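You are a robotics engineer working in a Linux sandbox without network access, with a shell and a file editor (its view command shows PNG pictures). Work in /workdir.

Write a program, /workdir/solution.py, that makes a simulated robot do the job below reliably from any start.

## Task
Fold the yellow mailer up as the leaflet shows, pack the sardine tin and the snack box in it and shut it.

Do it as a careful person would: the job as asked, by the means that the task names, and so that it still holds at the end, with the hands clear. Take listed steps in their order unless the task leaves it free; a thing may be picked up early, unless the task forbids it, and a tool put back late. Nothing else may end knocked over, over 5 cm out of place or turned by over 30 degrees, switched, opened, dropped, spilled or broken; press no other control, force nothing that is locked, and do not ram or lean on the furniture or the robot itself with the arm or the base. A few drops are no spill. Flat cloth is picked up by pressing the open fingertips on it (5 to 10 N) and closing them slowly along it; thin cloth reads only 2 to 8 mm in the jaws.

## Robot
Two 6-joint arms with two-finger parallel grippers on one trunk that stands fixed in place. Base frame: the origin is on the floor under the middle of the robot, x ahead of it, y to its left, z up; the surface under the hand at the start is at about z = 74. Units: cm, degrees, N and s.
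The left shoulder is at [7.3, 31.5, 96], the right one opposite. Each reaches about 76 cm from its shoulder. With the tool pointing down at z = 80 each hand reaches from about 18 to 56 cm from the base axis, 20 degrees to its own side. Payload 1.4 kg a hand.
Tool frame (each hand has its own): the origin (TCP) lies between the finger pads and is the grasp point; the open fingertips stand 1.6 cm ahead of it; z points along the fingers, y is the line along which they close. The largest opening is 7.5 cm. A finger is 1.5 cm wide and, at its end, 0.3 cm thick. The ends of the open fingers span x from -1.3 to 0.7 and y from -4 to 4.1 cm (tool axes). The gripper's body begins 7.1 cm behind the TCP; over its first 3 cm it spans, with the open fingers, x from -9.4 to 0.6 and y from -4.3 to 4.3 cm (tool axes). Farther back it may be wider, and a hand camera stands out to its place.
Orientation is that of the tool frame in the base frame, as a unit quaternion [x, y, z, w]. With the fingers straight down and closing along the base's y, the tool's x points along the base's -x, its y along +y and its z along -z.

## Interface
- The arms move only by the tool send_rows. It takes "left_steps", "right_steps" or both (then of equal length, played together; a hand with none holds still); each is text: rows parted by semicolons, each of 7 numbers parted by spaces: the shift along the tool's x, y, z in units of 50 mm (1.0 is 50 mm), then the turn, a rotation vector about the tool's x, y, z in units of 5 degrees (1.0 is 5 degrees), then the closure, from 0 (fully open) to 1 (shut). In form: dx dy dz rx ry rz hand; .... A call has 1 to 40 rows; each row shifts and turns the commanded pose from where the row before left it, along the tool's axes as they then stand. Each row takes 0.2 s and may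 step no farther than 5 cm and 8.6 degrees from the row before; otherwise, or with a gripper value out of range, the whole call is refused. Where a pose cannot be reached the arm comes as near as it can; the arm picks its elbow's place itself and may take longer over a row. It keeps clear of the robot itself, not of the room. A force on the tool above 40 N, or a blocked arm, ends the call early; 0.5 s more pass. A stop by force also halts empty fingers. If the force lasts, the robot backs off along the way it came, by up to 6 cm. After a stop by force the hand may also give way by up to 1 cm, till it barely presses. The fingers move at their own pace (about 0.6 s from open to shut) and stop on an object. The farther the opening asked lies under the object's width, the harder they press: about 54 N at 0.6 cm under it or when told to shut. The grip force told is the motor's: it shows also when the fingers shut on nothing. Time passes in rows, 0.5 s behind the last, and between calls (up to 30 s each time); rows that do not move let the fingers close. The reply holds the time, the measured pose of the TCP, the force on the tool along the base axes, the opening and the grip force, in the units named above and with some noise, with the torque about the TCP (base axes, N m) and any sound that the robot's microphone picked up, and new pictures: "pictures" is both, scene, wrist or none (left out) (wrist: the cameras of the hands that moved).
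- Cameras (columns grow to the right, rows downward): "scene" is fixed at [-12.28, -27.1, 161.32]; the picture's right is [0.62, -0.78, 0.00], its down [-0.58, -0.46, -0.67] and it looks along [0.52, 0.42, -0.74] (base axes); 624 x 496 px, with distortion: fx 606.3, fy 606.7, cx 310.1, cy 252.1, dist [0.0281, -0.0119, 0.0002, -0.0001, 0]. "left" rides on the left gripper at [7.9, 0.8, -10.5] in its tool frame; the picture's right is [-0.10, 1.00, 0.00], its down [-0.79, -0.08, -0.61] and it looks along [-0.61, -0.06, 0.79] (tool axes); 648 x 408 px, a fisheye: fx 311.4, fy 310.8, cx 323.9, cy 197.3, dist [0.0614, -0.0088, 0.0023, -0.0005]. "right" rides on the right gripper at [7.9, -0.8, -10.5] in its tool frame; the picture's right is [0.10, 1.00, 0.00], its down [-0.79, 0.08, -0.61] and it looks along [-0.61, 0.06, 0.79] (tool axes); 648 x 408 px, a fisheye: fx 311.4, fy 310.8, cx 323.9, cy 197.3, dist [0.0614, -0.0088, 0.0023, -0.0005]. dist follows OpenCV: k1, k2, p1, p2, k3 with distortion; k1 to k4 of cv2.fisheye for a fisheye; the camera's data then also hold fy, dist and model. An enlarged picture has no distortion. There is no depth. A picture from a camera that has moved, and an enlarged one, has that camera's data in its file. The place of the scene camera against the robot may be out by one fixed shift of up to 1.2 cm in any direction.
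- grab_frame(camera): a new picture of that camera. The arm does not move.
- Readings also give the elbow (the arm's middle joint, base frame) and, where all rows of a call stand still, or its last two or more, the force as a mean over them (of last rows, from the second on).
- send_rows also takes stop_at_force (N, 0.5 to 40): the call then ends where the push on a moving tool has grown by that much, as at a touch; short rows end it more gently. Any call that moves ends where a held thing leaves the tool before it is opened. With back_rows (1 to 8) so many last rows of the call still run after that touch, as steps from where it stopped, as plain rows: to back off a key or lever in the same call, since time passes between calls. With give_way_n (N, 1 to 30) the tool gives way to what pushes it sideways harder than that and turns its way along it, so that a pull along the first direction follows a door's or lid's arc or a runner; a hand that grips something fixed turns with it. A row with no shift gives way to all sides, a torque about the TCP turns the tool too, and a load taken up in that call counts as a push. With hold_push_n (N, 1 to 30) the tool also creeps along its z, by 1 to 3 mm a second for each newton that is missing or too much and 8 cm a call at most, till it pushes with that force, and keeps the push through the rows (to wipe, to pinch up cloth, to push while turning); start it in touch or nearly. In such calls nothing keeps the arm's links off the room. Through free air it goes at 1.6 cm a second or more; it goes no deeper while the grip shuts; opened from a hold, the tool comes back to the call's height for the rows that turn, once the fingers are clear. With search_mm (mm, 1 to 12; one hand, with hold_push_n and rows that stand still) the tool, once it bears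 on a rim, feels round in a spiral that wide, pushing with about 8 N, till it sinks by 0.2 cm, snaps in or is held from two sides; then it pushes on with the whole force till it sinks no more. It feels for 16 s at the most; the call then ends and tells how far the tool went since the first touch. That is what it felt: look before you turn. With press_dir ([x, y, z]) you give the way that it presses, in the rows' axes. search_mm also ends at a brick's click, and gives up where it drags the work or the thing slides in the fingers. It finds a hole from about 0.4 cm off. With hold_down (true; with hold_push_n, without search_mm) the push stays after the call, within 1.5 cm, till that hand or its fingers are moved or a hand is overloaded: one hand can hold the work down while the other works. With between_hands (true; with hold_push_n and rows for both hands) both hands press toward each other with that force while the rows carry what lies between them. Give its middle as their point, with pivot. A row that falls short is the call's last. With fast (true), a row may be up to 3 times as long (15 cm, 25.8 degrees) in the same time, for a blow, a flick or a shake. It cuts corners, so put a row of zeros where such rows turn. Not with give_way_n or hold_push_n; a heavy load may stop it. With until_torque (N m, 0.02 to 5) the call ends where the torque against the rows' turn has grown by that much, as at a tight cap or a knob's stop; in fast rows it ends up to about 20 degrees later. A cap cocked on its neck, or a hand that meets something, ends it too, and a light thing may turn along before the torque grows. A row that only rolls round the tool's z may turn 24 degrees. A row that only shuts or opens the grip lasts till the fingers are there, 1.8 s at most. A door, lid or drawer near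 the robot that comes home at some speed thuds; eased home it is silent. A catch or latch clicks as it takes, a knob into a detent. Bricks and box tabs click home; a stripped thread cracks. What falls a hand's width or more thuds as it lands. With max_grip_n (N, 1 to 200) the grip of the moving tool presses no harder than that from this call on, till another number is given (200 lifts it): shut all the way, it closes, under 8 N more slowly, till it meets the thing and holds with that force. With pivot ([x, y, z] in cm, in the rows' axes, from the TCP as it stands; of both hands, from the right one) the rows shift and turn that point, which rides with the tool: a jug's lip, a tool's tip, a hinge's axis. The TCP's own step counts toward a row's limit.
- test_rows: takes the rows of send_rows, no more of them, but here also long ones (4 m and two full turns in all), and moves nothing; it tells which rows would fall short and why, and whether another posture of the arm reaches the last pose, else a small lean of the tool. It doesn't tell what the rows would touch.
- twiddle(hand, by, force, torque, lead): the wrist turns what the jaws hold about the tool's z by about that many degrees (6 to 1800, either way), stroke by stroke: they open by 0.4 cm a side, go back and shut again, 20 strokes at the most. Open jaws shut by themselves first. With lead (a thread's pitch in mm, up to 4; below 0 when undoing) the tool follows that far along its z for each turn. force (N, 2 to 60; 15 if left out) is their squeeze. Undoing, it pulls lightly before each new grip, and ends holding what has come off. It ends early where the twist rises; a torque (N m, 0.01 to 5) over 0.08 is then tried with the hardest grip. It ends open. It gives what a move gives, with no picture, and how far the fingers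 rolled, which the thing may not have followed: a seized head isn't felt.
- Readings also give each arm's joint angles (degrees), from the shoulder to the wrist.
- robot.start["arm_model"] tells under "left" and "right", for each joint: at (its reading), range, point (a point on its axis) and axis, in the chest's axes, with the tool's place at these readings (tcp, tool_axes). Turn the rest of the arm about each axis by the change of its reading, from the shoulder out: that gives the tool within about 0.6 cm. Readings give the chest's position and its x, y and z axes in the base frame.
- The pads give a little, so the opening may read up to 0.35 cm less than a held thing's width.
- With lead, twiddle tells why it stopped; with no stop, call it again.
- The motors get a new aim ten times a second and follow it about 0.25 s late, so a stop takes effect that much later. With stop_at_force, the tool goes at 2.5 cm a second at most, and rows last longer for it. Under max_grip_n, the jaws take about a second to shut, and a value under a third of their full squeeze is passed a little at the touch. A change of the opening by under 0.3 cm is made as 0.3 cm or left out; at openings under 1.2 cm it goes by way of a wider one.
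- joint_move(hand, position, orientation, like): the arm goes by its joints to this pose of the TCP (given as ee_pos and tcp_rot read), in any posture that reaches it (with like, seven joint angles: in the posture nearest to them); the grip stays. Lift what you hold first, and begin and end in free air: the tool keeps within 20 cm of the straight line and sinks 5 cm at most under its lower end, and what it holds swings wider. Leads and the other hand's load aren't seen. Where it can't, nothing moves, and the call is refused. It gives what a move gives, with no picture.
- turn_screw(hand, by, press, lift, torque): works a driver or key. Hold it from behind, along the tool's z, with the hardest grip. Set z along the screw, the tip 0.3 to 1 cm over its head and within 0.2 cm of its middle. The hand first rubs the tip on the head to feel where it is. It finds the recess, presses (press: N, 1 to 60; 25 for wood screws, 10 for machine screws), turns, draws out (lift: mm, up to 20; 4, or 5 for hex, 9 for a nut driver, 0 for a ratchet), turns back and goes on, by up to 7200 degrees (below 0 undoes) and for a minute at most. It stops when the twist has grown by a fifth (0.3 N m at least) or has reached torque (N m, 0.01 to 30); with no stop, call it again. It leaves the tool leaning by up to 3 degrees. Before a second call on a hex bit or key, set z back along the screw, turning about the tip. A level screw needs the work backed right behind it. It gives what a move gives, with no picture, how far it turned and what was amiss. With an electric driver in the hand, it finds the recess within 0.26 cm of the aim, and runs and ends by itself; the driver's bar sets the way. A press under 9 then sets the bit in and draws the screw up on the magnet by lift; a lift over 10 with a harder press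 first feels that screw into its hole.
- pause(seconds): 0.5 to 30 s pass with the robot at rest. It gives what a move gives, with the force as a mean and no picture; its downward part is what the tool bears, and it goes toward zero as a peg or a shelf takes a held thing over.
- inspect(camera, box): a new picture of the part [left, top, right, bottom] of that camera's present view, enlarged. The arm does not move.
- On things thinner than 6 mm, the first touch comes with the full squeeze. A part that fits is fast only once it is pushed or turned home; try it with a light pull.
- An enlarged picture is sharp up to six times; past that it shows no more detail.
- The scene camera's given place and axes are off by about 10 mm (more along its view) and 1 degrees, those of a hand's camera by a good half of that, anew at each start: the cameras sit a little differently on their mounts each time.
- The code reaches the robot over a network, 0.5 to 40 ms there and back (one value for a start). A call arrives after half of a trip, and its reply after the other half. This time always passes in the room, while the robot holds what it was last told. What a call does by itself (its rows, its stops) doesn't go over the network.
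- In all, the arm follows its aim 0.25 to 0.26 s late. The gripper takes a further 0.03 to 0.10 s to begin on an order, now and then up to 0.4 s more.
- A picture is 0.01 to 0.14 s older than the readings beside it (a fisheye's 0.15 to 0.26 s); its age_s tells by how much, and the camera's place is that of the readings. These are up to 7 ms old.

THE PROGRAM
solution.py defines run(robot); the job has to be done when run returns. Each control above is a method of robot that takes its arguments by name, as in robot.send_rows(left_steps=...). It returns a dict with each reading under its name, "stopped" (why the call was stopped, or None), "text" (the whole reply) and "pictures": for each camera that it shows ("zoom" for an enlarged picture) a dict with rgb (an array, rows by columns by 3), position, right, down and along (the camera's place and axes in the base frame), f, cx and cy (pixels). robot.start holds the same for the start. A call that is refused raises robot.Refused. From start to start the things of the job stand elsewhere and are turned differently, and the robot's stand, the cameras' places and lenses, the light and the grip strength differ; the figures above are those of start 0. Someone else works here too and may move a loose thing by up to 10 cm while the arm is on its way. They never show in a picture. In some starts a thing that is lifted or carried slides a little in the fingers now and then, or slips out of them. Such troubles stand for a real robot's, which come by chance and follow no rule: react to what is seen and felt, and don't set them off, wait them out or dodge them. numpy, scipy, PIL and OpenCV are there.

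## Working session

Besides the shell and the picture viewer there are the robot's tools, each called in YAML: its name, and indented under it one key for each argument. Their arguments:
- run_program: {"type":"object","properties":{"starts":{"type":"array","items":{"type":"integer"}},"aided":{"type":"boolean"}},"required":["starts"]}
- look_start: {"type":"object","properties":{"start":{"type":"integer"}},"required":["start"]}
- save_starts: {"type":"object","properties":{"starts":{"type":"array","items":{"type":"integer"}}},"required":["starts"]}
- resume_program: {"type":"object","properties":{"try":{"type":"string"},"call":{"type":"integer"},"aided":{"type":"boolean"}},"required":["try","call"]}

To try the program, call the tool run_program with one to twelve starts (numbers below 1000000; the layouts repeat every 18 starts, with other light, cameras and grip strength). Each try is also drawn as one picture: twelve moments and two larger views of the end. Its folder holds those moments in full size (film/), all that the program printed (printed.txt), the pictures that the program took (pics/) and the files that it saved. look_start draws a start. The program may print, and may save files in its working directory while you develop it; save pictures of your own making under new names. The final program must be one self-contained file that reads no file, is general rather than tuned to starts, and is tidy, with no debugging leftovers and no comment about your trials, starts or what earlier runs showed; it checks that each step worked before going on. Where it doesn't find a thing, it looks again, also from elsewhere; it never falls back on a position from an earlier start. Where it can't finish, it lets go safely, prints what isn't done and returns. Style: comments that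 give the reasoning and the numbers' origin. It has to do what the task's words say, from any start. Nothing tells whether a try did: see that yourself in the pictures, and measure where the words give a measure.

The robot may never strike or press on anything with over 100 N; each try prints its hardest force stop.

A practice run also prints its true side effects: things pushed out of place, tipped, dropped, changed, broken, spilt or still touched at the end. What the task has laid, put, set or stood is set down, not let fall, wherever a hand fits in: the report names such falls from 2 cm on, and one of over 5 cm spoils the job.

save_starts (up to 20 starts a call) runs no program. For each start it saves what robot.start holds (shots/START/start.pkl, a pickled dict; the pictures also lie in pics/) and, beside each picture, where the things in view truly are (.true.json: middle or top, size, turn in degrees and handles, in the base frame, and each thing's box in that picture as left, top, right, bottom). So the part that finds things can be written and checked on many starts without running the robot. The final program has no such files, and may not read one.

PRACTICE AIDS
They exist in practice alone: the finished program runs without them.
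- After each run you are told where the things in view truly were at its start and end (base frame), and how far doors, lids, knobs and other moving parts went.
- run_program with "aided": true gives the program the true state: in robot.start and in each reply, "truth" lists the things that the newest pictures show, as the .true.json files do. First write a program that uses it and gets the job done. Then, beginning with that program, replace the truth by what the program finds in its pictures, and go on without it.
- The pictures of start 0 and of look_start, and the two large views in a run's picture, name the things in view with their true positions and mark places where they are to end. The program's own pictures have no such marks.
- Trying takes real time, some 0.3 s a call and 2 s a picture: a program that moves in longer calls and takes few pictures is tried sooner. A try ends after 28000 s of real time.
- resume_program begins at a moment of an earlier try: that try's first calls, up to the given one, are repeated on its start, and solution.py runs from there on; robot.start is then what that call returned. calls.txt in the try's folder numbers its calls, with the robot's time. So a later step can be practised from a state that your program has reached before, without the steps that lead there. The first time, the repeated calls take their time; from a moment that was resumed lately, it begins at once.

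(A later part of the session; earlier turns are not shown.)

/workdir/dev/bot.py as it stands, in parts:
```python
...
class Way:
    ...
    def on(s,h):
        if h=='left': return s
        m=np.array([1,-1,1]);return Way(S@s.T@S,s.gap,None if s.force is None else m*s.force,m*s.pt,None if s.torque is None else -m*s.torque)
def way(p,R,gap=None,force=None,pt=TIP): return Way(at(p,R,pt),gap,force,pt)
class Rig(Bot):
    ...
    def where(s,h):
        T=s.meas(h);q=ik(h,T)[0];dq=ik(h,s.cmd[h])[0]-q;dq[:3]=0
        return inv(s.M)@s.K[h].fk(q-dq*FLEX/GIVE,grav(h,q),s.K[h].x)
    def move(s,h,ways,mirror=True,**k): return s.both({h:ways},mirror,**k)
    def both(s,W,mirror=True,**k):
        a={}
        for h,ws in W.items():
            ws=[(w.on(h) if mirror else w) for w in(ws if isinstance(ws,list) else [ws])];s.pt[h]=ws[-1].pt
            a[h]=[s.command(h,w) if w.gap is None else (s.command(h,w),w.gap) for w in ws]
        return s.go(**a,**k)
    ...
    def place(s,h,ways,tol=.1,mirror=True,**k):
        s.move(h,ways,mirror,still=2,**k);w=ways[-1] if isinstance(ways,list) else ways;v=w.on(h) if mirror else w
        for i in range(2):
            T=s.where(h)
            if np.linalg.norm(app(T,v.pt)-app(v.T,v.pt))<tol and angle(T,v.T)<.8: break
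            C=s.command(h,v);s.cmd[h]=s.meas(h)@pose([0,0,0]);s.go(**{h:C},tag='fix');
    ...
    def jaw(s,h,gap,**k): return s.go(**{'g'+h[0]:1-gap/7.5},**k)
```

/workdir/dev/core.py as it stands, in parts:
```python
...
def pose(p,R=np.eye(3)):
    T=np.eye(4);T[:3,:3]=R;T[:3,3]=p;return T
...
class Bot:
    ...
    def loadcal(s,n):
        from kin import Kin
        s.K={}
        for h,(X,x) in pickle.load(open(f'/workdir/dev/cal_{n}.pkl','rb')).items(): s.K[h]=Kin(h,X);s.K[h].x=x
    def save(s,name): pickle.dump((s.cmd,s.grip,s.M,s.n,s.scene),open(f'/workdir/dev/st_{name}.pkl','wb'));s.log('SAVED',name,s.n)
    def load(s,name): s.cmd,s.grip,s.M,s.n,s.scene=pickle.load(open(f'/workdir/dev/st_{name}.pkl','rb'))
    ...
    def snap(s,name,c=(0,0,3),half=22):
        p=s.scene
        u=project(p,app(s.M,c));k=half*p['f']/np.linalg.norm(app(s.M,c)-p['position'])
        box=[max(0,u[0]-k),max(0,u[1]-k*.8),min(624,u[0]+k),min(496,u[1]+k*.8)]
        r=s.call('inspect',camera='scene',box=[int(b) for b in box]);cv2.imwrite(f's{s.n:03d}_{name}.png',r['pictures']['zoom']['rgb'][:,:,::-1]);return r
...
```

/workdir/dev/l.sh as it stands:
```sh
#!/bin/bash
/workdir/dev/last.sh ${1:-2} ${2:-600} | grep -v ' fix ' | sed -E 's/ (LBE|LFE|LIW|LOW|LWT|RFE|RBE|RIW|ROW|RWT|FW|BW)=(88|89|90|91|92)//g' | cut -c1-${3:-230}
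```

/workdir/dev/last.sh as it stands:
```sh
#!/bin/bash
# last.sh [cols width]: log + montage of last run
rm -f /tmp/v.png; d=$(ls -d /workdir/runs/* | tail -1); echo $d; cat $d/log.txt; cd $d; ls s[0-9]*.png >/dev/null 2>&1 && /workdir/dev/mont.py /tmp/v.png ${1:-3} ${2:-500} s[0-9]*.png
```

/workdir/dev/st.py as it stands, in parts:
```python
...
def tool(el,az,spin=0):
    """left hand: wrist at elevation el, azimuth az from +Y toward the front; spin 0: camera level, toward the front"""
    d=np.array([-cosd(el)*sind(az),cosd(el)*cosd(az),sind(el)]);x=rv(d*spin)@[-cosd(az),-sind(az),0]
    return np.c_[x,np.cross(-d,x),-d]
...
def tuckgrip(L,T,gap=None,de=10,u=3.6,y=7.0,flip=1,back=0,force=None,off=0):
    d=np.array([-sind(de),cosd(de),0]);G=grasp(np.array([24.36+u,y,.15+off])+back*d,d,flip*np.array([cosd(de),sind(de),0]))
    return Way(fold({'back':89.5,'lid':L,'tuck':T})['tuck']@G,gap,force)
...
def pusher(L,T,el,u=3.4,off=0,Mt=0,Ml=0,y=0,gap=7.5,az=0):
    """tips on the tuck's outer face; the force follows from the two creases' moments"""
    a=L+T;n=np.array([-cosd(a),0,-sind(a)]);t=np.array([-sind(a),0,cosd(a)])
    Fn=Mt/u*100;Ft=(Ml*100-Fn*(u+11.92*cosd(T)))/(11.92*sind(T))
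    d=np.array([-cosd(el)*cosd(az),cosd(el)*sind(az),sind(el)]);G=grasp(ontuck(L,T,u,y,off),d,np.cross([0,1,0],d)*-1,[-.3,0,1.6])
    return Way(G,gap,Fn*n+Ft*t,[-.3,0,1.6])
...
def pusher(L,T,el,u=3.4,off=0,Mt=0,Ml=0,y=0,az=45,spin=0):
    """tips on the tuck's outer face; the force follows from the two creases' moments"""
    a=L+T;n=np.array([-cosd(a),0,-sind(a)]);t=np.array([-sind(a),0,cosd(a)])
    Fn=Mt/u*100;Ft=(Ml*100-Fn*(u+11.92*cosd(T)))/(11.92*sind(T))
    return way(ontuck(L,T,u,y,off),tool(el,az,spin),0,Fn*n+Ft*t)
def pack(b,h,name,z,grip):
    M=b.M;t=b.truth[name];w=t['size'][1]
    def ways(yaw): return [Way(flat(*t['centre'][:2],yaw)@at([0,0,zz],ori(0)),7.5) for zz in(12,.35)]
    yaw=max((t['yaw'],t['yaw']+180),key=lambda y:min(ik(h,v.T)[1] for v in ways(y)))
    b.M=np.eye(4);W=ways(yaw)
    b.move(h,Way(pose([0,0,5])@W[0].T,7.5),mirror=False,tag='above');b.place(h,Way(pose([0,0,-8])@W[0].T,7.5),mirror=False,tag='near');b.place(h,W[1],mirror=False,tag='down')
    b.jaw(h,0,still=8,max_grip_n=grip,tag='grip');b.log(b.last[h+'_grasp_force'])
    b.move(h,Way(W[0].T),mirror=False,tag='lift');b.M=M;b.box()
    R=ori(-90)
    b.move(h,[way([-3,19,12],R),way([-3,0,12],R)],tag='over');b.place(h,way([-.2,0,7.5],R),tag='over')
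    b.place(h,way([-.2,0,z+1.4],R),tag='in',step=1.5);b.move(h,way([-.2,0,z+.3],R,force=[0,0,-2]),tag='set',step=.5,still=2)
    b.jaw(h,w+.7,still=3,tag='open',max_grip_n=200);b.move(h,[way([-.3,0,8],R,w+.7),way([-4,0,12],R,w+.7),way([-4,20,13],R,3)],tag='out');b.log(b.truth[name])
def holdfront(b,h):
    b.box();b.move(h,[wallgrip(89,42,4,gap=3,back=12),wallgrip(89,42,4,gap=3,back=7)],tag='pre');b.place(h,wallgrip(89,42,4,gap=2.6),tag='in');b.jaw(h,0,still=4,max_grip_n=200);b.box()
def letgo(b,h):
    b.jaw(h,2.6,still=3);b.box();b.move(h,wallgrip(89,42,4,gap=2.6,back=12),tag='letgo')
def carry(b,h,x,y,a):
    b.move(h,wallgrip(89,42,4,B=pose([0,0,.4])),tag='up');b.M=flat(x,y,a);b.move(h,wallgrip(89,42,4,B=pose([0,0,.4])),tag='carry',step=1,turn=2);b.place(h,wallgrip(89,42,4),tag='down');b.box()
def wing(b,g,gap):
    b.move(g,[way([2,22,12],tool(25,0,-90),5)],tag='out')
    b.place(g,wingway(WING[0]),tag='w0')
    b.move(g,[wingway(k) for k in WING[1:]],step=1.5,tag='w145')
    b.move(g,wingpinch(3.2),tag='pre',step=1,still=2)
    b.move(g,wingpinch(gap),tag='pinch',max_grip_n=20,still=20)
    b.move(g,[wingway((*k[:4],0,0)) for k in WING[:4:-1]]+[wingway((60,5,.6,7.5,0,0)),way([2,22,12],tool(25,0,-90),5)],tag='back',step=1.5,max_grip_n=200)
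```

```bash
cd /workdir; dev/l.sh 3 450 200
```

```text
/workdir/runs/051_start15
#233  t410 R(-6.12,-4.05,2.42) F(-1,1,1) o2.6 | RWING=1 M=[40.0, -0.3, 74.1],1,t0 
#234 letgo t412 R(-6.47,-12.17,11.00) F(-1,2,-2) o2.6 | RWING=1 M=[40.0, -0.3, 74.1],1,t0 
#235  t414 R(-3.89,-20.16,13.98) F(1,1,0) o7.5 | RWING=1 M=[40.0, -0.3, 74.1],1,t0 
#236  t416 L(-3.96,19.98,13.93) F(-2,1,-0) o7.25 | RWING=1 M=[40.0, -0.3, 74.1],1,t0 
#237 above t419 L(47.55,25.21,90.96) F(-5,0,-1) o7.25 | RWING=1 M=[40.0, -0.3, 74.1],1,t0 
#238 near t420 L(47.60,25.15,78.06) F(-0,-0,0) o7.25 | RWING=1 M=[40.0, -0.3, 74.1],1,t0 
#240 down t423 L(47.63,25.61,74.40) F(-2,-0,0) o7.25 | RWING=1 M=[40.0, -0.3, 74.1],1,t0 
#242 grip t427 L(47.52,25.60,74.14) F(-1,-0,-0) o5.52 | RWING=1 M=[40.0, -0.3, 74.1],1,t0 
22.9
#243 lift t428 L(47.38,25.59,85.18) F(-2,0,-3) o5.52 | RWING=1 M=[40.0, -0.3, 74.1],1,t0 
#244 over t432 L(-2.93,2.52,11.72) F(-1,1,-1) o5.52 | RWING=1 M=[40.0, -0.3, 74.1],1,t0  left hand out of reach, approached as far as the arm can: row 16 (row 16: the arm would meet the other arm; sho
#245 over t432 L(-2.87,2.43,11.61) F(-1,2,-1) o5.52 | RWING=1 M=[40.0, -0.3, 74.1],1,t0  left hand out of reach, approached as far as the arm can: row 1 (row 1: the arm would meet the other arm; short
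#248 in t434 L(-2.86,2.43,11.61) F(-1,2,-2) o5.52 | RWING=1 M=[40.0, -0.3, 74.1],1,t0  left hand out of reach, approached as far as the arm can: row 1 (row 1: the arm would meet the other arm; short b
#251 set t437 L(-2.86,2.42,11.61) F(-2,1,-2) o5.52 | RWING=1 M=[40.0, -0.3, 74.1],1,t0  left hand out of reach, approached as far as the arm can: row 1 (row 1: the arm would meet the other arm; short 
#252 open t438 L(-2.84,2.42,11.61) F(-1,1,-1) o6.32 | RWING=1 M=[40.1, -0.3, 74.1],1,t0  heard: thud
#253 out t439 L(-2.84,2.43,11.61) F(-1,2,-1) o6.32 | RWING=1 M=[40.1, -0.3, 74.1],1,t0  left hand out of reach, approached as far as the arm can: row 1 (row 1: the arm would meet the other arm; short 
{'name': 'sardine tin', 'centre': [37.2, 2.0, 75.3], 'size': [10.4, 5.6, 2.0], 'yaw': -89.0, 'tilt': 0, 'foot_top_z': [74.3, 76.3]}
#254 above t440 R(49.94,-24.32,90.92) F(7,2,1) o7.5 | RWING=1 M=[40.1, -0.3, 74.1],1,t0 
#255 near t442 R(49.84,-24.30,78.24) F(0,1,0) o7.5 | RWING=1 M=[40.1, -0.3, 74.1],1,t0 
#257 down t444 R(49.82,-24.42,74.30) F(-0,-0,1) o7.5 | M=[40.1, -0.3, 74.1],1,t0 
#258 grip t448 R(49.80,-24.52,74.21) F(-1,-1,-1) o5.05 | M=[40.1, -0.3, 74.1],1,t0 
9.4
#259 lift t450 R(49.87,-24.59,85.24) F(-5,0,-2) o5.05 | RWING=1 M=[40.1, -0.3, 74.1],1,t0 
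#260 over t451 R(-2.07,-19.62,11.48) F(2,0,-1) o5.05 | RWING=1 M=[40.1, -0.3, 74.1],1,t0  right hand out of reach, approached as far as the arm can: row 5 (row 5: the arm would meet the other arm; sho
#261 over t452 R(-2.08,-19.62,11.48) F(2,1,-1) o5.05 | RWING=1 M=[40.1, -0.3, 74.1],1,t0  right hand out of reach, approached as far as the arm can: row 1 (row 1: the arm would meet the other arm; sho
#264 in t454 R(-2.08,-19.62,11.47) F(1,0,-0) o5.05 | RWING=1 M=[40.1, -0.3, 74.1],1,t0  right hand out of reach, approached as far as the arm can: row 1 (row 1: the arm would meet the other arm; short
#267 set t456 R(-2.09,-19.62,11.47) F(2,-0,-1) o5.05 | RWING=1 M=[40.1, -0.3, 74.1],1,t0  right hand out of reach, approached as far as the arm can: row 1 (row 1: the arm would meet the other arm; sho
#268 open t458 R(-2.07,-19.60,11.52) F(2,1,-1) o5.95 | RWING=1 M=[40.1, -0.3, 74.1],1,t0  heard: thud
#269 out t458 R(-2.09,-19.61,11.52) F(1,0,0) o5.95 | RWING=1 M=[40.1, -0.3, 74.1],1,t0  right hand out of reach, approached as far as the arm can: row 1 (row 1: the arm would meet the other arm; short
{'name': 'snack box', 'centre': [38.3, -19.9, 75.0], 'size': [11.5, 5.2, 2.0], 'yaw': 93.0, 'tilt': 0, 'foot_top_z': [74.0, 76.0]}
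SAVED l 270
#271 pre t460 L(-6.44,8.86,8.08) F(1,-0,2) o3.01 | RWING=1 M=[40.1, -0.3, 74.1],1,t0 
#272 in t462 L(-6.37,4.32,2.89) F(-1,2,1) o2.57 | RWING=1 M=[40.1, -0.3, 74.1],1,t0 
#275  t465 L(-5.95,3.76,2.80) F(-1,1,3) o0.22 | RWING=1 M=[40.4, -0.3, 74.2],1,t1 
#276 out t468 R(1.79,-21.88,12.22) F(-4,3,1) o5.05 | RWING=1 M=[40.4, -0.3, 74.2],1,t1 
#277 w0 t469 R(8.02,-17.36,12.04) F(0,-0,0) o5.05 | RWING=1 M=[40.4, -0.3, 74.2],1,t1 
#279 w145 t474 R(5.25,-6.11,11.49) F(-2,-1,-2) o4.19 | L=-6 RWING=147 M=[40.5, -0.1, 74.2],2,t0 
#280 pre t475 R(6.42,-5.30,11.50) F(-2,-1,1) o3.19 | L=-3 RWING=151 M=[40.5, -0.1, 74.1],2,t0 
#281 pinch t481 R(6.37,-5.06,11.46) F(-1,0,-0) o1.18 | L=-1 RWING=168 M=[40.5, -0.1, 74.1],2,t0 
#282 back t485 R(2.10,-21.76,11.68) F(0,1,-0) o5.05 | L=-1 RWING=98 M=[40.5, -0.1, 74.2],2,t0 
#283  t486 L(-6.43,3.77,2.80) F(0,1,2) o2.6 | L=-1 RWING=98 M=[40.6, -0.1, 74.1],2,t0 
#284 letgo t488 L(-6.49,12.12,11.04) F(1,-1,-3) o2.6 | L=-1 RWING=98 M=[40.6, -0.1, 74.1],2,t0 
#285  t491 R(-5.94,-19.81,13.84) F(-1,-0,-1) o2.94 | L=-1 RWING=98 M=[40.6, -0.1, 74.1],2,t0 
#286 pre t493 R(-6.06,-8.41,8.04) F(0,-1,1) o2.94 | L=-1 RWING=98 M=[40.6, -0.1, 74.1],2,t0 
#287 in t494 R(-6.08,-3.73,2.66) F(-0,0,1) o2.64 | L=-1 RWING=98 M=[40.6, -0.1, 74.1],2,t0 
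#289  t497 R(-6.14,-3.92,2.53) F(0,0,1) o0.22 | L=-1 RWING=98 M=[40.6, -0.1, 74.2],2,t0 
#290 up t498 R(-6.24,-4.00,2.60) F(0,1,-2) o0.22 | L=-1 RWING=98 M=[40.5, -0.2, 74.2],2,t0 
#291 carry t499 R(-6.56,-3.82,2.58) F(2,1,-4) o0.22 | L=-1 RWING=98 M=[40.5, -2.7, 74.2],-3,t0 
#292 down t500 R(-6.60,-3.82,2.52) F(-1,0,2) o0.22 | L=-1 RWING=98 M=[40.5, -2.7, 74.1],-3,t0 
#295 out t503 L(1.83,21.92,11.77) F(-5,-4,1) o5.02 | L=-1 RWING=98 M=[40.7, -2.9, 74.2],-4,t0 
#296 w0 t505 L(8.22,17.23,11.26) F(-1,-1,0) o5.02 | L=-1 RWING=98 M=[40.8, -2.9, 74.2],-4,t0 
#298 w145 t509 L(5.28,6.19,11.77) F(5,2,-1) o4.22 | LWING=138 L=-4 M=[41.5, -3.5, 74.2],-5,t0 
#299 pre t510 L(6.34,5.58,11.51) F(-0,1,0) o3.25 | LWING=139 L=-3 M=[41.6, -3.5, 74.2],-5,t0 
#300 pinch t517 L(6.57,5.53,11.55) F(-1,0,-0) o1.08 | LWING=167 L=2 M=[41.6, -3.5, 74.2],-5,t0 
#301 back t520 L(1.94,21.83,11.77) F(-1,-2,-0) o4.96 | LWING=97 L=-1 RWING=98 M=[41.6, -3.5, 74.2],-5,t0 
SAVED m 302
#303 near t526 L(6.49,12.68,26.54) F(7,3,0) o4.06 | LWING=97 L=-1 RWING=98 M=[41.6, -3.5, 74.2],-5,t0 
#304 at t528 L(6.32,5.45,21.67) F(2,0,0) o4.06 | LWING=97 L=-1 RWING=98 M=[41.6, -3.5, 74.2],-5,t0 
#307  t531 L(6.39,5.30,21.70) F(3,2,0) o0.22 | LWING=97 L=2 RWING=98 TF=-3 M=[41.5, -3.4, 74.2],-5,t0 
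#308 T20 t532 L(4.69,5.39,21.46) F(3,2,2) o0.22 | LWING=97 L=5 RWING=98 TF=11 M=[41.6, -3.4, 74.2],-4,t0 
#309 T40 t534 L(3.53,5.37,20.86) F(0,1,0) o0.22 | LWING=97 L=7 RWING=98 TF=29 M=[41.6, -3.4, 74.2],-5,t0 
#310 T60 t536 L(3.37,5.50,20.43) F(1,2,2) o0.22 | LWING=97 L=2 RWING=98 TF=53 M=[41.8, -3.3, 74.3],-4,t2 
#311 T80 t540 L(2.87,5.39,19.21) F(-2,2,2) o0.22 | LWING=97 L=5 RWING=98 TF=73 M=[41.8, -3.4, 74.3],-4,t1  the right forearm leant on something, up to 5 N
#313 back t542 L(3.46,5.23,20.49) F(-2,2,0) o0.22 | FW=84 LWING=97 L=16 RWING=98 TF=42 M=[42.6, -3.2, 74.8],-6,t4  the right forearm leant on something, up to 21 N
#314  t544 L(3.74,5.19,20.49) F(-0,0,-1) o3.04 | FW=86 LWING=97 L=8 RWING=98 TF=57 M=[42.2, -3.5, 74.3],-5,t2  the right forearm leant on something, up to 17 N
#315 off t545 L(0.08,12.49,24.21) F(1,-0,0) o3.04 | FW=86 LWING=97 L=8 RWING=98 TF=57 M=[42.1, -3.4, 74.3],-5,t2 
SAVED n 315
```

View /tmp/v.png

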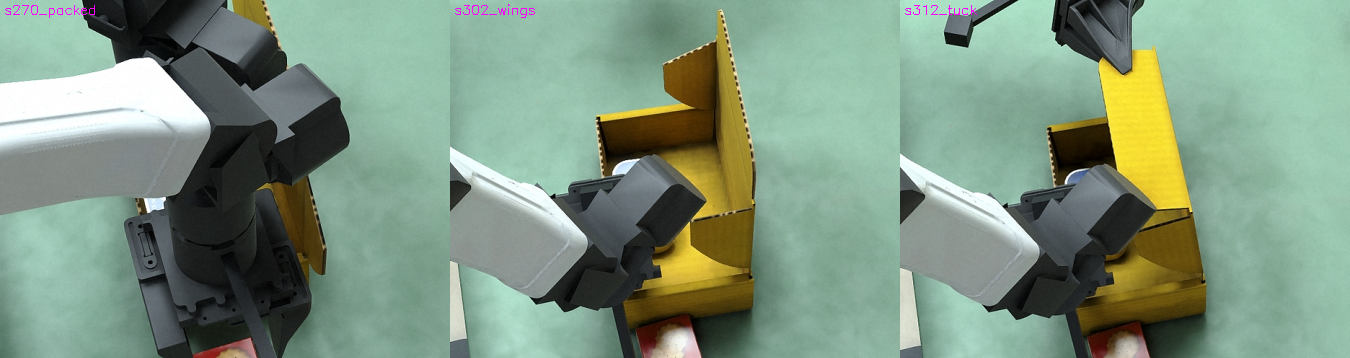

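```bash
cd /workdir
cat >> dev/st.py <<'E'
def backstop(X=0,y=1.2,force=None): return way([6.9+X,y,3.1],tool(20,0,0),0,force)
E
sed -i 's/b.move(h,\[way(\[-.3,0,8\],R,w+.7),way(\[-4,0,12\],R,w+.7),way(\[-4,20,13\],R,3)\]/b.move(h,[way([-.3,0,8],R,w+.7),way([-4,0,12],R,w+.7),way([-6,32,14],R,3)]/' dev/st.py
cat > dev/exp.py <<'E'
from st import *
def run(robot):
    b=Rig(robot);b.load('j2');b.loadcal(15);h='right';g='left'
    letgo(b,h)
    b.move(h,way([-6,32,14],ori(-90),7.5));b.move(g,way([-6,32,14],ori(-90),7.5))
    pack(b,g,'sardine tin',.3,25);pack(b,h,'snack box',2.3,9)
    b.snap('packed',(0,0,5),20);b.save('l')
    holdfront(b,g);wing(b,h,1.7);letgo(b,g)
    b.move(h,way([-6,20,14],ori(-90),3));b.move(g,way([-6,30,14],ori(-90),3));holdfront(b,h);carry(b,h,40.5,-2,-2);wing(b,g,1.7)
    letgo(b,h);b.move(h,[way([-2,22,12],tool(35,0,0),0),way([9.5,18,8],tool(22,0,0),0),backstop(1.5)],tag='round');b.place(h,backstop(),tag='stop')
    b.snap('wings',(0,0,8),22);b.save('m')
    tg=lambda T,gap=None,**k:tuckgrip(0,T,gap,de=-35,u=3.3,y=5.3,**k)
    b.move(g,[way([0,22,20],tool(30,0,0),4),tg(0,4,back=9)],tag='near');b.place(g,tg(0,4),tag='at');b.jaw(g,0,still=4)
    for T in(20,40,60,80):
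        w=tg(T);w.torque=np.array([0,-.25,0]);b.move(g,w,tag=f'T{T}',step=1,turn=4,still=15 if T==80 else 0)
    b.snap('tuck',(0,0,10),22)
    b.move(g,tg(48),tag='back',step=1,turn=4);b.jaw(g,3,still=3);b.move(g,tg(48,3,back=9),tag='off');b.save('n')
E
```

```text
(no output)
```

resume_program:
  try: "050_start15"
  call: 232
  aided: true

```text
start 15: the program ran to its end; ended at 573 s after 90 calls; force stops 0; side effects: mailer back is still touched; picture: runs/052_start15/film.png
truly, at the start (base frame, cm): yellow mailer middle [41.2, 0.2, 74.1], turned -81.0 degrees; sardine tin middle [54.1, 31.5, 75.0], turned -29.0 degrees; yellow mailer inside top [41.6, 0.2, 74.3], turned -81.0 degrees; snack box middle [59.5, -28.3, 75.0], turned 142.0 degrees; saltine stack middle [50.2, 48.2, 78.3], turned -83.0 degrees; tomato paste can middle [50.2, 57.0, 78.3], turned -83.0 degrees; saltine stack middle [59.0, 57.0, 78.3], turned -97.0 degrees; salsa jar middle [59.0, 48.2, 78.0], turned -97.0 degrees; drying sachet pack middle [54.2, -51.0, 79.2], turned -83.0 degrees; storage caddy middle [56.2, 74.5, 77.0], turned -90.0 degrees; yellow mailer left inner wall middle [38.1, 20.4, 74.1], turned to 0.0 degrees (shut 90.0, open 0.0); tomato paste can middle [67.8, 48.2, 78.3], turned -97.0 degrees; salsa jar middle [67.8, 57.0, 78.0], turned -83.0 degrees; yellow mailer right inner wall middle [44.4, -20.0, 74.1], turned to 0.0 degrees (shut 90.0, open 0.0); yellow mailer left wall top middle [38.6, 17.0, 74.1], turned to 0.0 degrees (shut 90.0, open 0.0); yellow mailer right front ear middle [34.1, -13.8, 74.1], turned to -0.0 degrees (shut 90.0, open 0.0)
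truly, at the end (base frame, cm): yellow mailer middle [41.0, -2.5, 74.1], turned -94.0 degrees; sardine tin middle [40.2, -2.6, 75.3], turned -97.0 degrees; snack box middle [39.8, -2.2, 77.3], turned 89.0 degrees; yellow mailer back wall middle [47.1, -2.9, 77.3], turned to 89.6 degrees (shut 90.0, open 0.0); yellow mailer lid middle [47.0, -2.9, 86.4], turned to 1.2 degrees (shut 90.0, open 0.0); yellow mailer right inner wall middle [40.3, -12.1, 77.3], turned to 88.8 degrees (shut 90.0, open 0.0); yellow mailer right outer wall middle [40.3, -12.8, 77.3], turned to 89.6 degrees (shut 90.0, open 0.0); yellow mailer right wall top middle [40.3, -12.5, 80.4], turned to 90.6 degrees (shut 90.0, open 0.0); yellow mailer right lid wing middle [44.1, -11.8, 86.5], turned to 93.4 degrees (shut 90.0, open 0.0); yellow mailer front wall middle [34.8, -2.1, 77.3], turned to 89.4 degrees (shut 90.0, open 0.0); yellow mailer left lid wing middle [45.3, 6.3, 86.5], turned to 93.5 degrees (shut 90.0, open 0.0); yellow mailer left inner wall middle [41.6, 7.1, 77.4], turned to 89.6 degrees (shut 90.0, open 0.0); yellow mailer left wall top middle [41.6, 7.5, 80.5], turned to 89.7 degrees (shut 90.0, open 0.0); yellow mailer left outer wall middle [41.6, 7.8, 77.3], turned to 89.6 degrees (shut 90.0, open 0.0); yellow mailer tuck flap middle [45.1, -2.8, 94.5], turned to 41.2 degrees (shut 90.0, open 0.0); yellow mailer left front ear middle [38.2, 7.7, 77.2], turned to 89.5 degrees (shut 90.0, open 0.0)
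truly, parts that move: yellow mailer left inner wall turns from 90 (shut) to 0 (open) degrees: 0 at the start, 0 to 89.6 on the way, 89.6 at the end; yellow mailer right inner wall turns from 90 (shut) to 0 (open) degrees: 0 at the start, 0 to 88.8 on the way, 88.8 at the end; yellow mailer left wall top turns from 90 (shut) to 0 (open) degrees: 0 at the start, 0 to 89.9 on the way, 89.7 at the end; yellow mailer right front ear turns from 90 (shut) to 0 (open) degrees: -0 at the start, -0 to -0 on the way, -0 at the end; yellow mailer front wall turns from 90 (shut) to 0 (open) degrees: 88.9 at the start, 88.8 to 89.5 on the way, 89.4 at the end; yellow mailer right outer wall turns from 90 (shut) to 0 (open) degrees: 89.6 at the start, 89.6 to 89.6 on the way, 89.6 at the end; yellow mailer right wall top turns from 90 (shut) to 0 (open) degrees: 90.7 at the start, 90.6 to 90.7 on the way, 90.6 at the end; yellow mailer left lid wing turns from 90 (shut) to 0 (open) degrees: 0.1 at the start, 0.1 to 161 on the way, 93.5 at the end
```

```bash
cd /workdir; dev/l.sh 3 450 170 | grep -v -E ' (above|near|over|lift|out|pre|up|carry|w0) '
```

```text
/workdir/runs/052_start15
#233  t410 R(-6.12,-4.05,2.42) F(-1,1,1) o2.6 | RWING=1 M=[40.0, -0.3, 74.1],1,t0 
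#234 letgo t412 R(-6.48,-12.13,11.01) F(1,2,-2) o2.6 | RWING=1 M=[40.0, -0.3, 74.1],1,t0 
#235  t414 R(-5.92,-32.07,13.92) F(4,1,-0) o7.5 | RWING=1 M=[40.0, -0.3, 74.1],1,t0 
#236  t416 L(-5.77,32.08,13.89) F(0,-0,-1) o7.25 | RWING=1 M=[40.0, -0.3, 74.1],1,t0 
#241 down t423 L(47.48,25.45,74.47) F(-0,-0,0) o7.25 | RWING=1 M=[40.0, -0.3, 74.1],1,t0 
#243 grip t428 L(47.56,25.53,74.18) F(-0,-0,0) o5.52 | RWING=1 M=[40.0, -0.3, 74.1],1,t0 
23.4
#248 in t436 L(-0.15,-0.06,1.81) F(-1,2,0) o5.52 | RWING=1 M=[40.5, -0.2, 74.1],3,t0 
#250 set t439 L(-0.10,-0.11,0.49) F(1,-2,2) o5.52 | L=-3 M=[40.6, -0.2, 74.1],4,t0 
#251 open t440 L(-0.05,-0.13,0.46) F(-2,1,2) o6.32 | L=-5 M=[40.3, -0.3, 74.1],4,t0 
{'name': 'sardine tin', 'centre': [39.7, -0.5, 75.3], 'size': [10.4, 5.6, 2.0], 'yaw': -89.0, 'tilt': 0, 'foot_top_z': [74.3, 76.3]}
#257 down t450 R(49.76,-24.30,74.61) F(-0,-0,1) o7.5 | L=-1 M=[40.4, -0.3, 74.1],4,t0 
#259 grip t455 R(49.75,-24.38,74.15) F(0,-1,1) o5.02 | L=-1 M=[40.4, -0.3, 74.1],4,t0 
9.7
#268 set t467 R(-0.37,-0.13,2.40) F(3,2,2) o5.02 | L=-2 M=[41.0, -0.7, 74.1],1,t0 
#269 open t468 R(-0.46,-0.14,2.41) F(-1,-0,2) o5.92 | L=-2 M=[41.0, -0.7, 74.1],1,t0 
{'name': 'snack box', 'centre': [39.9, -0.4, 77.3], 'size': [11.5, 5.2, 2.0], 'yaw': 94.0, 'tilt': 0, 'foot_top_z': [76.3, 78.3]}
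SAVED l 271
#273 in t476 L(-6.12,4.03,2.58) F(-1,2,1) o2.73 | L=-2 M=[41.0, -0.7, 74.1],1,t0 
#274  t478 L(-6.15,4.03,2.57) F(-0,3,1) o0.22 | L=-1 M=[41.1, -0.7, 74.2],1,t0 
#278 w145 t487 R(5.06,-6.17,11.69) F(-2,-2,-2) o4.22 | L=-6 RWING=143 M=[41.3, -0.4, 74.2],2,t0 
#280 pinch t494 R(6.10,-5.40,11.56) F(-2,-1,1) o1.55 | RWING=161 M=[41.4, -0.4, 74.2],2,t0 
#281 back t498 R(1.96,-21.67,11.99) F(4,-3,-1) o5.02 | RWING=93 M=[41.4, -0.4, 74.2],2,t0 
#282  t499 L(-6.03,4.11,2.61) F(0,1,1) o2.6 | RWING=93 M=[41.4, -0.4, 74.1],2,t0 
#283 letgo t501 L(-6.39,12.30,11.22) F(-0,-0,-1) o2.6 | RWING=93 M=[41.4, -0.4, 74.1],2,t0 
#284  t504 R(-5.83,-19.87,14.18) F(-1,-1,0) o2.91 | RWING=93 M=[41.4, -0.4, 74.1],2,t0 
#285  t506 L(-5.92,29.98,13.90) F(-0,-0,-1) o2.91 | RWING=93 M=[41.4, -0.4, 74.1],2,t0 
#287 in t509 R(-6.09,-3.82,2.59) F(-1,-1,1) o2.64 | RWING=93 M=[41.4, -0.4, 74.1],2,t0 
#289  t512 R(-6.21,-4.00,2.48) F(0,-1,1) o0.22 | RWING=93 M=[41.4, -0.4, 74.2],2,t0 
#292 down t515 R(-6.62,-4.01,2.59) F(-0,-0,-0) o0.22 | RWING=93 M=[40.1, -1.9, 74.2],-1,t0 
#299 w145 t526 L(5.30,6.14,12.06) F(-0,2,-2) o4.19 | LWING=142 L=-4 M=[40.7, -2.3, 74.2],-3,t0 
#301 pinch t534 L(6.23,5.22,11.81) F(-1,2,0) o1.58 | LWING=161 L=1 M=[40.7, -2.3, 74.2],-3,t0 
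#302 back t537 L(1.86,21.69,12.02) F(2,0,-2) o4.96 | LWING=94 RWING=93 M=[40.8, -2.3, 74.2],-3,t0 
#303  t538 R(-5.39,-3.93,2.73) F(-0,-0,1) o2.6 | LWING=94 RWING=93 M=[40.8, -2.3, 74.1],-3,t0 
#304 letgo t540 R(-6.14,-12.08,11.33) F(-1,1,-2) o2.6 | LWING=94 RWING=93 M=[40.8, -2.3, 74.1],-3,t0 
#305 round t546 R(9.08,-1.09,3.89) F(3,-1,1) o0.0 | LWING=94 RWING=93 M=[40.8, -2.3, 74.1],-3,t0 
#306 stop t547 R(7.36,-1.23,2.99) F(2,-0,-2) o0.0 | LWING=94 RWING=93 M=[40.8, -2.3, 74.1],-3,t0 
SAVED m 309
#311 at t555 L(6.21,5.09,21.94) F(2,-1,0) o4.06 | LWING=94 RWING=93 M=[40.8, -2.3, 74.1],-3,t0 
#314  t559 L(6.31,5.28,21.69) F(-3,-1,0) o0.19 | LWING=94 RWING=93 M=[40.8, -2.3, 74.1],-3,t0 
#315 T20 t560 L(4.73,5.24,21.58) F(2,1,3) o0.22 | LWING=94 L=2 RWING=93 TF=15 M=[40.8, -2.3, 74.2],-3,t0 
#316 T40 t562 L(3.94,5.20,21.02) F(1,-0,3) o0.22 | LWING=94 L=2 RWING=93 TF=36 M=[40.9, -2.3, 74.2],-4,t0 
#317 T60 t564 L(3.01,5.08,20.13) F(-1,1,3) o0.22 | LWING=94 L=3 RWING=93 TF=56 M=[40.9, -2.3, 74.2],-4,t0 
#318 T80 t568 L(2.63,5.08,19.05) F(0,1,2) o0.22 | LWING=94 L=3 RWING=93 TF=76 M=[41.0, -2.3, 74.1],-5,t0 
#320 back t570 L(3.78,5.12,20.69) F(-4,0,-0) o0.19 | LWING=94 L=1 RWING=93 TF=47 M=[41.0, -2.5, 74.2],-4,t0 
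#321  t572 L(3.80,5.13,20.68) F(-1,-1,1) o3.01 | LWING=94 L=1 RWING=93 TF=41 M=[41.0, -2.5, 74.1],-4,t0 
#322 off t573 L(0.31,12.61,24.00) F(1,-1,-1) o3.01 | LWING=94 L=1 RWING=93 M=[41.0, -2.5, 74.1],-4,t0 
SAVED n 322
```

View /tmp/v.png

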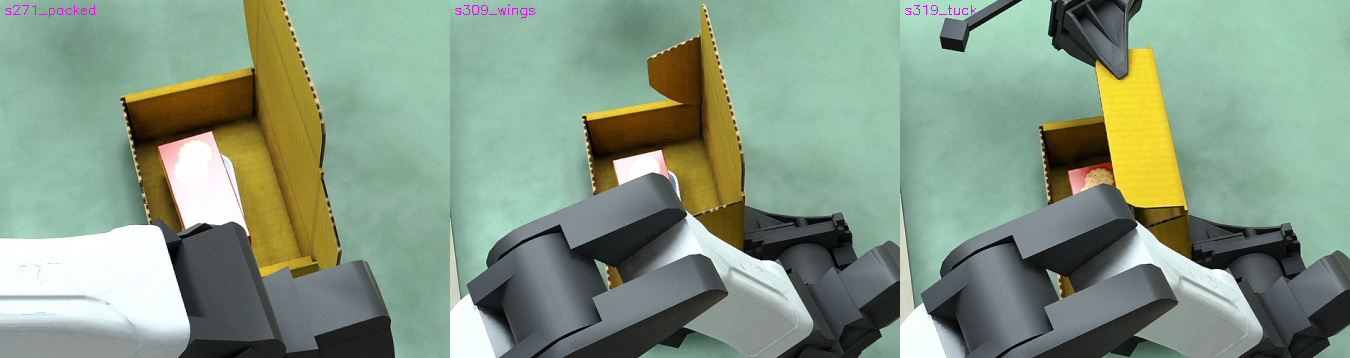

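```bash
cd /workdir
cat > dev/exp.py <<'E'
from st import *
def run(robot):
    b=Rig(robot);b.load('n');b.loadcal(15);h='right';g='left';b.box()
    P=lambda L,T,el,Mt=0,Ml=0,off=.25:pusher(L,T,el,3.2,off,Mt,Ml,-3.5,45,-70)
    b.move(g,[way([-3,8,26],tool(45,25,-30),0),P(0,41,50,off=3)],tag='near');b.place(g,P(0,41,50,off=1),tag='at')
    for k in[(6,50,50,.05,.07),(14,65,50,.12,.15),(22,82,48,.24,.22),(32,96,44,.26,.25),(42,104,38,.27,.26),(52,107,33,.27,.27),(58,108,30,.26,.27),(63,108,30,.25,.27),(67,106,28,.23,.27),(70,104,28,.2,.27)]:
        w=P(*k);b.both({g:w,h:backstop(force=np.array([-max(0,w.force[0]),0,0]))},tag=f'{k[:2]} {app(w.T,w.pt).round(1)} {w.force.round(1)}',step=.7,turn=3,still=2)
        if k[0] in(42,63,70): b.cam(g,'c')
    b.save('o')
    b.move(g,P(70,104,28,off=2),tag='off',still=5);b.snap('end',(0,0,8),22)
E
```

```text
(no output)
```

resume_program:
  try: "052_start15"
  call: 322
  aided: true

```text
start 15: the program ran to its end; ended at 597 s after 18 calls; force stops 0; side effects: mailer lid is still touched; mailer right side is still touched; picture: runs/053_start15/film.png
truly, at the start (base frame, cm): yellow mailer middle [41.2, 0.2, 74.1], turned -81.0 degrees; sardine tin middle [54.1, 31.5, 75.0], turned -29.0 degrees; yellow mailer inside top [41.6, 0.2, 74.3], turned -81.0 degrees; snack box middle [59.5, -28.3, 75.0], turned 142.0 degrees; saltine stack middle [50.2, 48.2, 78.3], turned -83.0 degrees; tomato paste can middle [50.2, 57.0, 78.3], turned -83.0 degrees; saltine stack middle [59.0, 57.0, 78.3], turned -97.0 degrees; salsa jar middle [59.0, 48.2, 78.0], turned -97.0 degrees; drying sachet pack middle [54.2, -51.0, 79.2], turned -83.0 degrees; storage caddy middle [56.2, 74.5, 77.0], turned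 -90.0 degrees; yellow mailer left inner wall middle [38.1, 20.4, 74.1], turned to 0.0 degrees (shut 90.0, open 0.0); tomato paste can middle [67.8, 48.2, 78.3], turned -97.0 degrees; salsa jar middle [67.8, 57.0, 78.0], turned -83.0 degrees; yellow mailer right inner wall middle [44.4, -20.0, 74.1], turned to 0.0 degrees (shut 90.0, open 0.0); yellow mailer left wall top middle [38.6, 17.0, 74.1], turned to 0.0 degrees (shut 90.0, open 0.0); yellow mailer right front ear middle [34.1, -13.8, 74.1], turned to -0.0 degrees (shut 90.0, open 0.0)
truly, at the end (base frame, cm): yellow mailer middle [33.6, -4.1, 74.1], turned -107.0 degrees; yellow mailer inside top [34.0, -4.2, 74.3], turned -107.0 degrees; snack box middle [33.0, -3.7, 77.3], turned 75.0 degrees; yellow mailer lid middle [34.2, -4.3, 83.0], turned to 63.7 degrees (shut 90.0, open 0.0); yellow mailer back wall middle [39.4, -5.9, 77.3], turned to 91.2 degrees (shut 90.0, open 0.0); yellow mailer tuck flap middle [26.4, -1.9, 84.8], turned to 40.5 degrees (shut 90.0, open 0.0); yellow mailer right lid wing middle [30.5, -12.6, 80.9], turned to 93.2 degrees (shut 90.0, open 0.0); yellow mailer front wall middle [27.7, -2.3, 77.3], turned to 89.4 degrees (shut 90.0, open 0.0); yellow mailer right wall top middle [30.7, -13.7, 80.4], turned to 90.5 degrees (shut 90.0, open 0.0); yellow mailer left lid wing middle [35.8, 4.7, 80.9], turned to 93.4 degrees (shut 90.0, open 0.0); yellow mailer right inner wall middle [30.8, -13.3, 77.3], turned to 88.8 degrees (shut 90.0, open 0.0); yellow mailer left wall top middle [36.6, 5.5, 80.5], turned to 89.7 degrees (shut 90.0, open 0.0); yellow mailer right outer wall middle [30.6, -14.0, 77.3], turned to 89.6 degrees (shut 90.0, open 0.0); yellow mailer left inner wall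 middle [36.5, 5.1, 77.4], turned to 89.6 degrees (shut 90.0, open 0.0); yellow mailer left outer wall middle [36.7, 5.8, 77.3], turned to 89.6 degrees (shut 90.0, open 0.0); leaflet middle [86.3, -2.3, 87.3], turned -85.0 degrees
truly, parts that move: yellow mailer left inner wall turns from 90 (shut) to 0 (open) degrees: 0 at the start, 0 to 89.6 on the way, 89.6 at the end; yellow mailer right inner wall turns from 90 (shut) to 0 (open) degrees: 0 at the start, 0 to 88.8 on the way, 88.8 at the end; yellow mailer left wall top turns from 90 (shut) to 0 (open) degrees: 0 at the start, 0 to 89.9 on the way, 89.7 at the end; yellow mailer right front ear turns from 90 (shut) to 0 (open) degrees: -0 at the start, -0 to -0 on the way, -0 at the end; yellow mailer front wall turns from 90 (shut) to 0 (open) degrees: 88.9 at the start, 88.8 to 89.5 on the way, 89.4 at the end; yellow mailer right outer wall turns from 90 (shut) to 0 (open) degrees: 89.6 at the start, 89.6 to 89.6 on the way, 89.6 at the end; yellow mailer right wall top turns from 90 (shut) to 0 (open) degrees: 90.7 at the start, 90.5 to 90.7 on the way, 90.5 at the end; yellow mailer left lid wing turns from 90 (shut) to 0 (open) degrees: 0.1 at the start, 0.1 to 161 on the way, 93.4 at the end
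```

```bash
cd /workdir; dev/l.sh 2 550 250
```

```text
/workdir/runs/053_start15
#323 near t578 L(6.72,-3.43,22.94) F(-8,5,-3) o0.0 | L=1 RWING=93 TF=41 M=[40.9, -2.5, 74.1],-4,t0 
#324 at t579 L(5.17,-3.38,20.93) F(2,-2,0) o0.0 | L=1 RWING=93 TF=41 M=[40.9, -2.5, 74.1],-4,t0 
#326 (6, 50) [ 2.7 -3.5 20.4] [ 0.   0.  -1.9] t582 L(2.85,-3.21,20.13) F(2,-1,1) o0.0 R(6.79,-1.05,3.17) F(1,0,-2) o0.0 | L=8 RWING=93 TF=42 M=[40.9, -2.5, 74.1],-4,t0 
#327 (14, 65) [ 0.4 -3.5 19.1] [ 0.7  0.  -4. ] t584 L(0.98,-2.89,18.60) F(2,-0,3) o0.0 R(6.21,-1.16,3.07) F(-1,-0,-0) o0.0 | LWING=93 L=12 RWING=93 TF=41 M=[38.5, -2.6, 74.1],-12,t0 
#328 (22, 82) [-1.4 -3.5 17.2] [ 3.  0. -7.] t586 L(0.51,-2.67,17.43) F(1,0,7) o0.0 R(5.17,-0.96,3.17) F(-0,-0,0) o0.0 | LWING=93 L=16 RWING=93 TF=41 M=[38.0, -2.4, 74.1],-13,t0 
#329 (32, 96) [-2.8 -3.5 15. ] [ 4.4  0.  -6.9] t587 L(-1.57,-1.50,13.42) F(2,-2,2) o0.0 R(4.47,-0.93,3.18) F(-0,-0,-0) o0.0 | LWING=93 L=37 RWING=93 TF=40 M=[38.0, -2.4, 74.2],-13,t0 
#330 (42, 104) [-3.8 -3.5 13. ] [ 5.9  0.  -6.4] t589 L(-1.88,-1.10,11.75) F(1,-1,1) o0.0 R(3.81,-0.75,3.31) F(0,-0,1) o0.0 | LWING=93 L=46 RWING=93 TF=40 M=[38.0, -2.4, 74.1],-13,t0 
#332 (52, 107) [-4.7 -3.5 11. ] [ 7.   0.  -5.4] t590 L(-1.80,-1.11,11.10) F(0,0,3) o0.0 R(3.46,-0.77,3.44) F(0,-1,1) o0.0 | LWING=93 L=51 RWING=93 TF=40 M=[37.8, -2.4, 74.1],-13,t0 
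#333 (58, 108) [-5.  -3.5  9.8] [ 7.2  0.  -4.6] t592 L(-1.80,-1.13,10.27) F(0,1,3) o0.0 R(3.49,-0.75,3.46) F(1,-1,0) o0.0 | LWING=93 L=57 RWING=93 TF=40 M=[37.8, -2.4, 74.1],-13,t0 
#334 (63, 108) [-5.3 -3.5  8.9] [ 7.3  0.  -3.9] t593 L(-1.75,-1.25,9.91) F(1,0,2) o0.0 R(3.49,-0.74,3.46) F(0,0,-0) o0.0 | LWING=93 L=59 RWING=93 TF=40 M=[37.8, -2.4, 74.1],-12,t0 
#336 (67, 106) [-5.5 -3.5  8.1] [ 6.8  0.  -3.3] t594 L(-1.75,-1.40,9.50) F(1,0,1) o0.0 R(3.44,-0.76,3.43) F(-1,0,1) o0.0 | LWING=93 L=62 RWING=93 TF=40 M=[37.7, -2.3, 74.1],-12,t0 
#337 (70, 104) [-5.7 -3.5  7.5] [ 6.   0.  -2.8] t595 L(-1.93,-1.71,9.34) F(1,1,2) o0.0 R(3.51,-0.81,3.41) F(0,-1,1) o0.0 | LWING=93 L=64 RWING=93 TF=40 M=[37.7, -2.4, 74.1],-12,t0 
SAVED o 338
#339 off t597 L(-6.09,-4.07,9.47) F(1,0,1) o0.0 | LWING=93 L=64 RWING=93 TF=40 M=[33.6, -4.1, 74.1],-17,t0 
```

View /tmp/v.png

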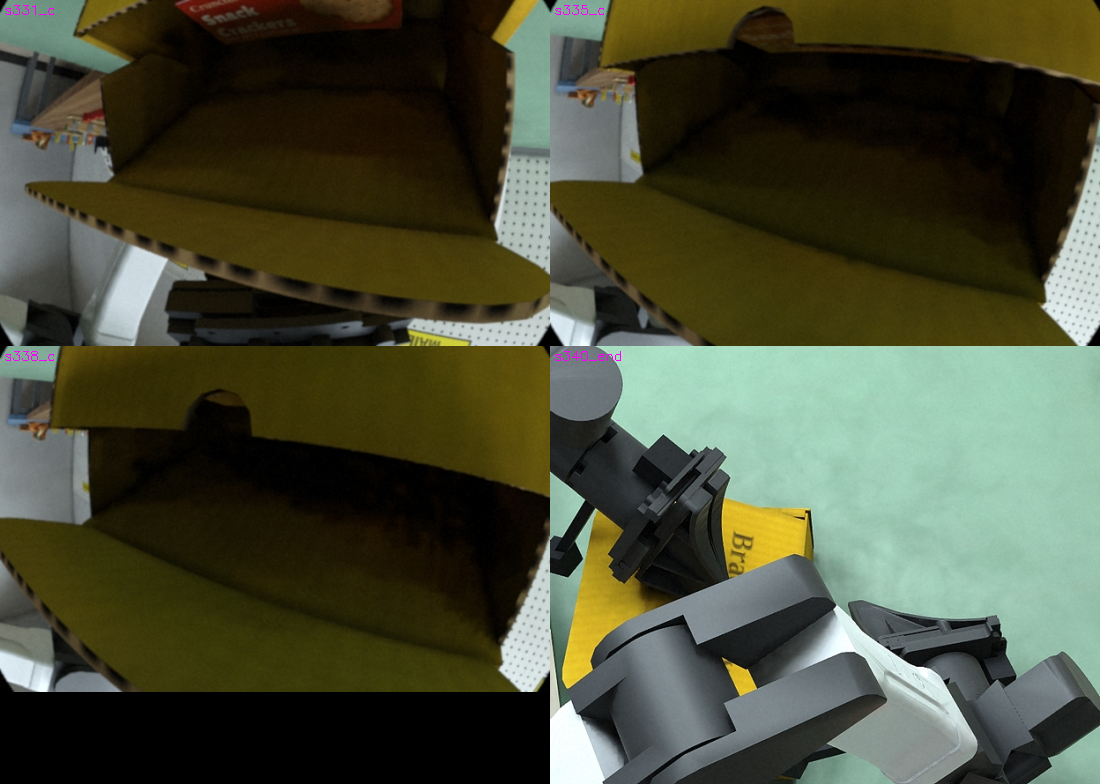

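```bash
cd /workdir
cat >> dev/st.py <<'E'
class Servo:
    def __init__(s,b): s.b=b;s.bias={'left':np.zeros(3),'right':np.zeros(3)}
    def to(s,W,tag='',n=3,tol=.15,gain=.8,**k):
        b=s.b
        for i in range(n):
            V={h:w.on(h) for h,w in W.items()}
            b.both({h:Way(pose(s.bias[h])@v.T,v.gap,v.force,v.pt) for h,v in V.items()},mirror=False,tag=tag if i==0 else 'more',**k)
            E={h:app(v.T,v.pt)-app(b.where(h),v.pt) for h,v in V.items()}
            if max(np.linalg.norm(e) for e in E.values())<tol: break
            for h in E: s.bias[h]=np.clip(s.bias[h]+gain*E[h],-4,4)
E
cat > dev/exp.py <<'E'
from st import *
def run(robot):
    b=Rig(robot);b.load('n');b.loadcal(15);h='right';g='left';b.box();s=Servo(b)
    P=lambda L,T,el,off=.35:pusher(L,T,el,3.8,off,0,0,-3.5,45,-70)
    b.move(g,[way([-3,8,26],tool(45,25,-30),0),P(0,41,50,off=3)],tag='near');b.place(g,P(0,41,50,off=1),tag='at')
    for k in[(6,43,50),(12,46,50),(20,50,50),(30,55,50),(40,60,48),(46,70,44),(48,82,40),(50,94,35),(53,104,32),(58,108,30),(63,108,30),(67,106,28)]:
        w=P(*k);s.to({g:w,h:backstop()},tag=f'{k[:2]} {app(w.T,w.pt).round(1)}',step=.7,turn=3,still=1,n=2)
    b.cam(g,'c');b.save('o');b.log(s.bias)
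    b.snap('end',(0,0,8),22)
E
```

```text
(no output)
```

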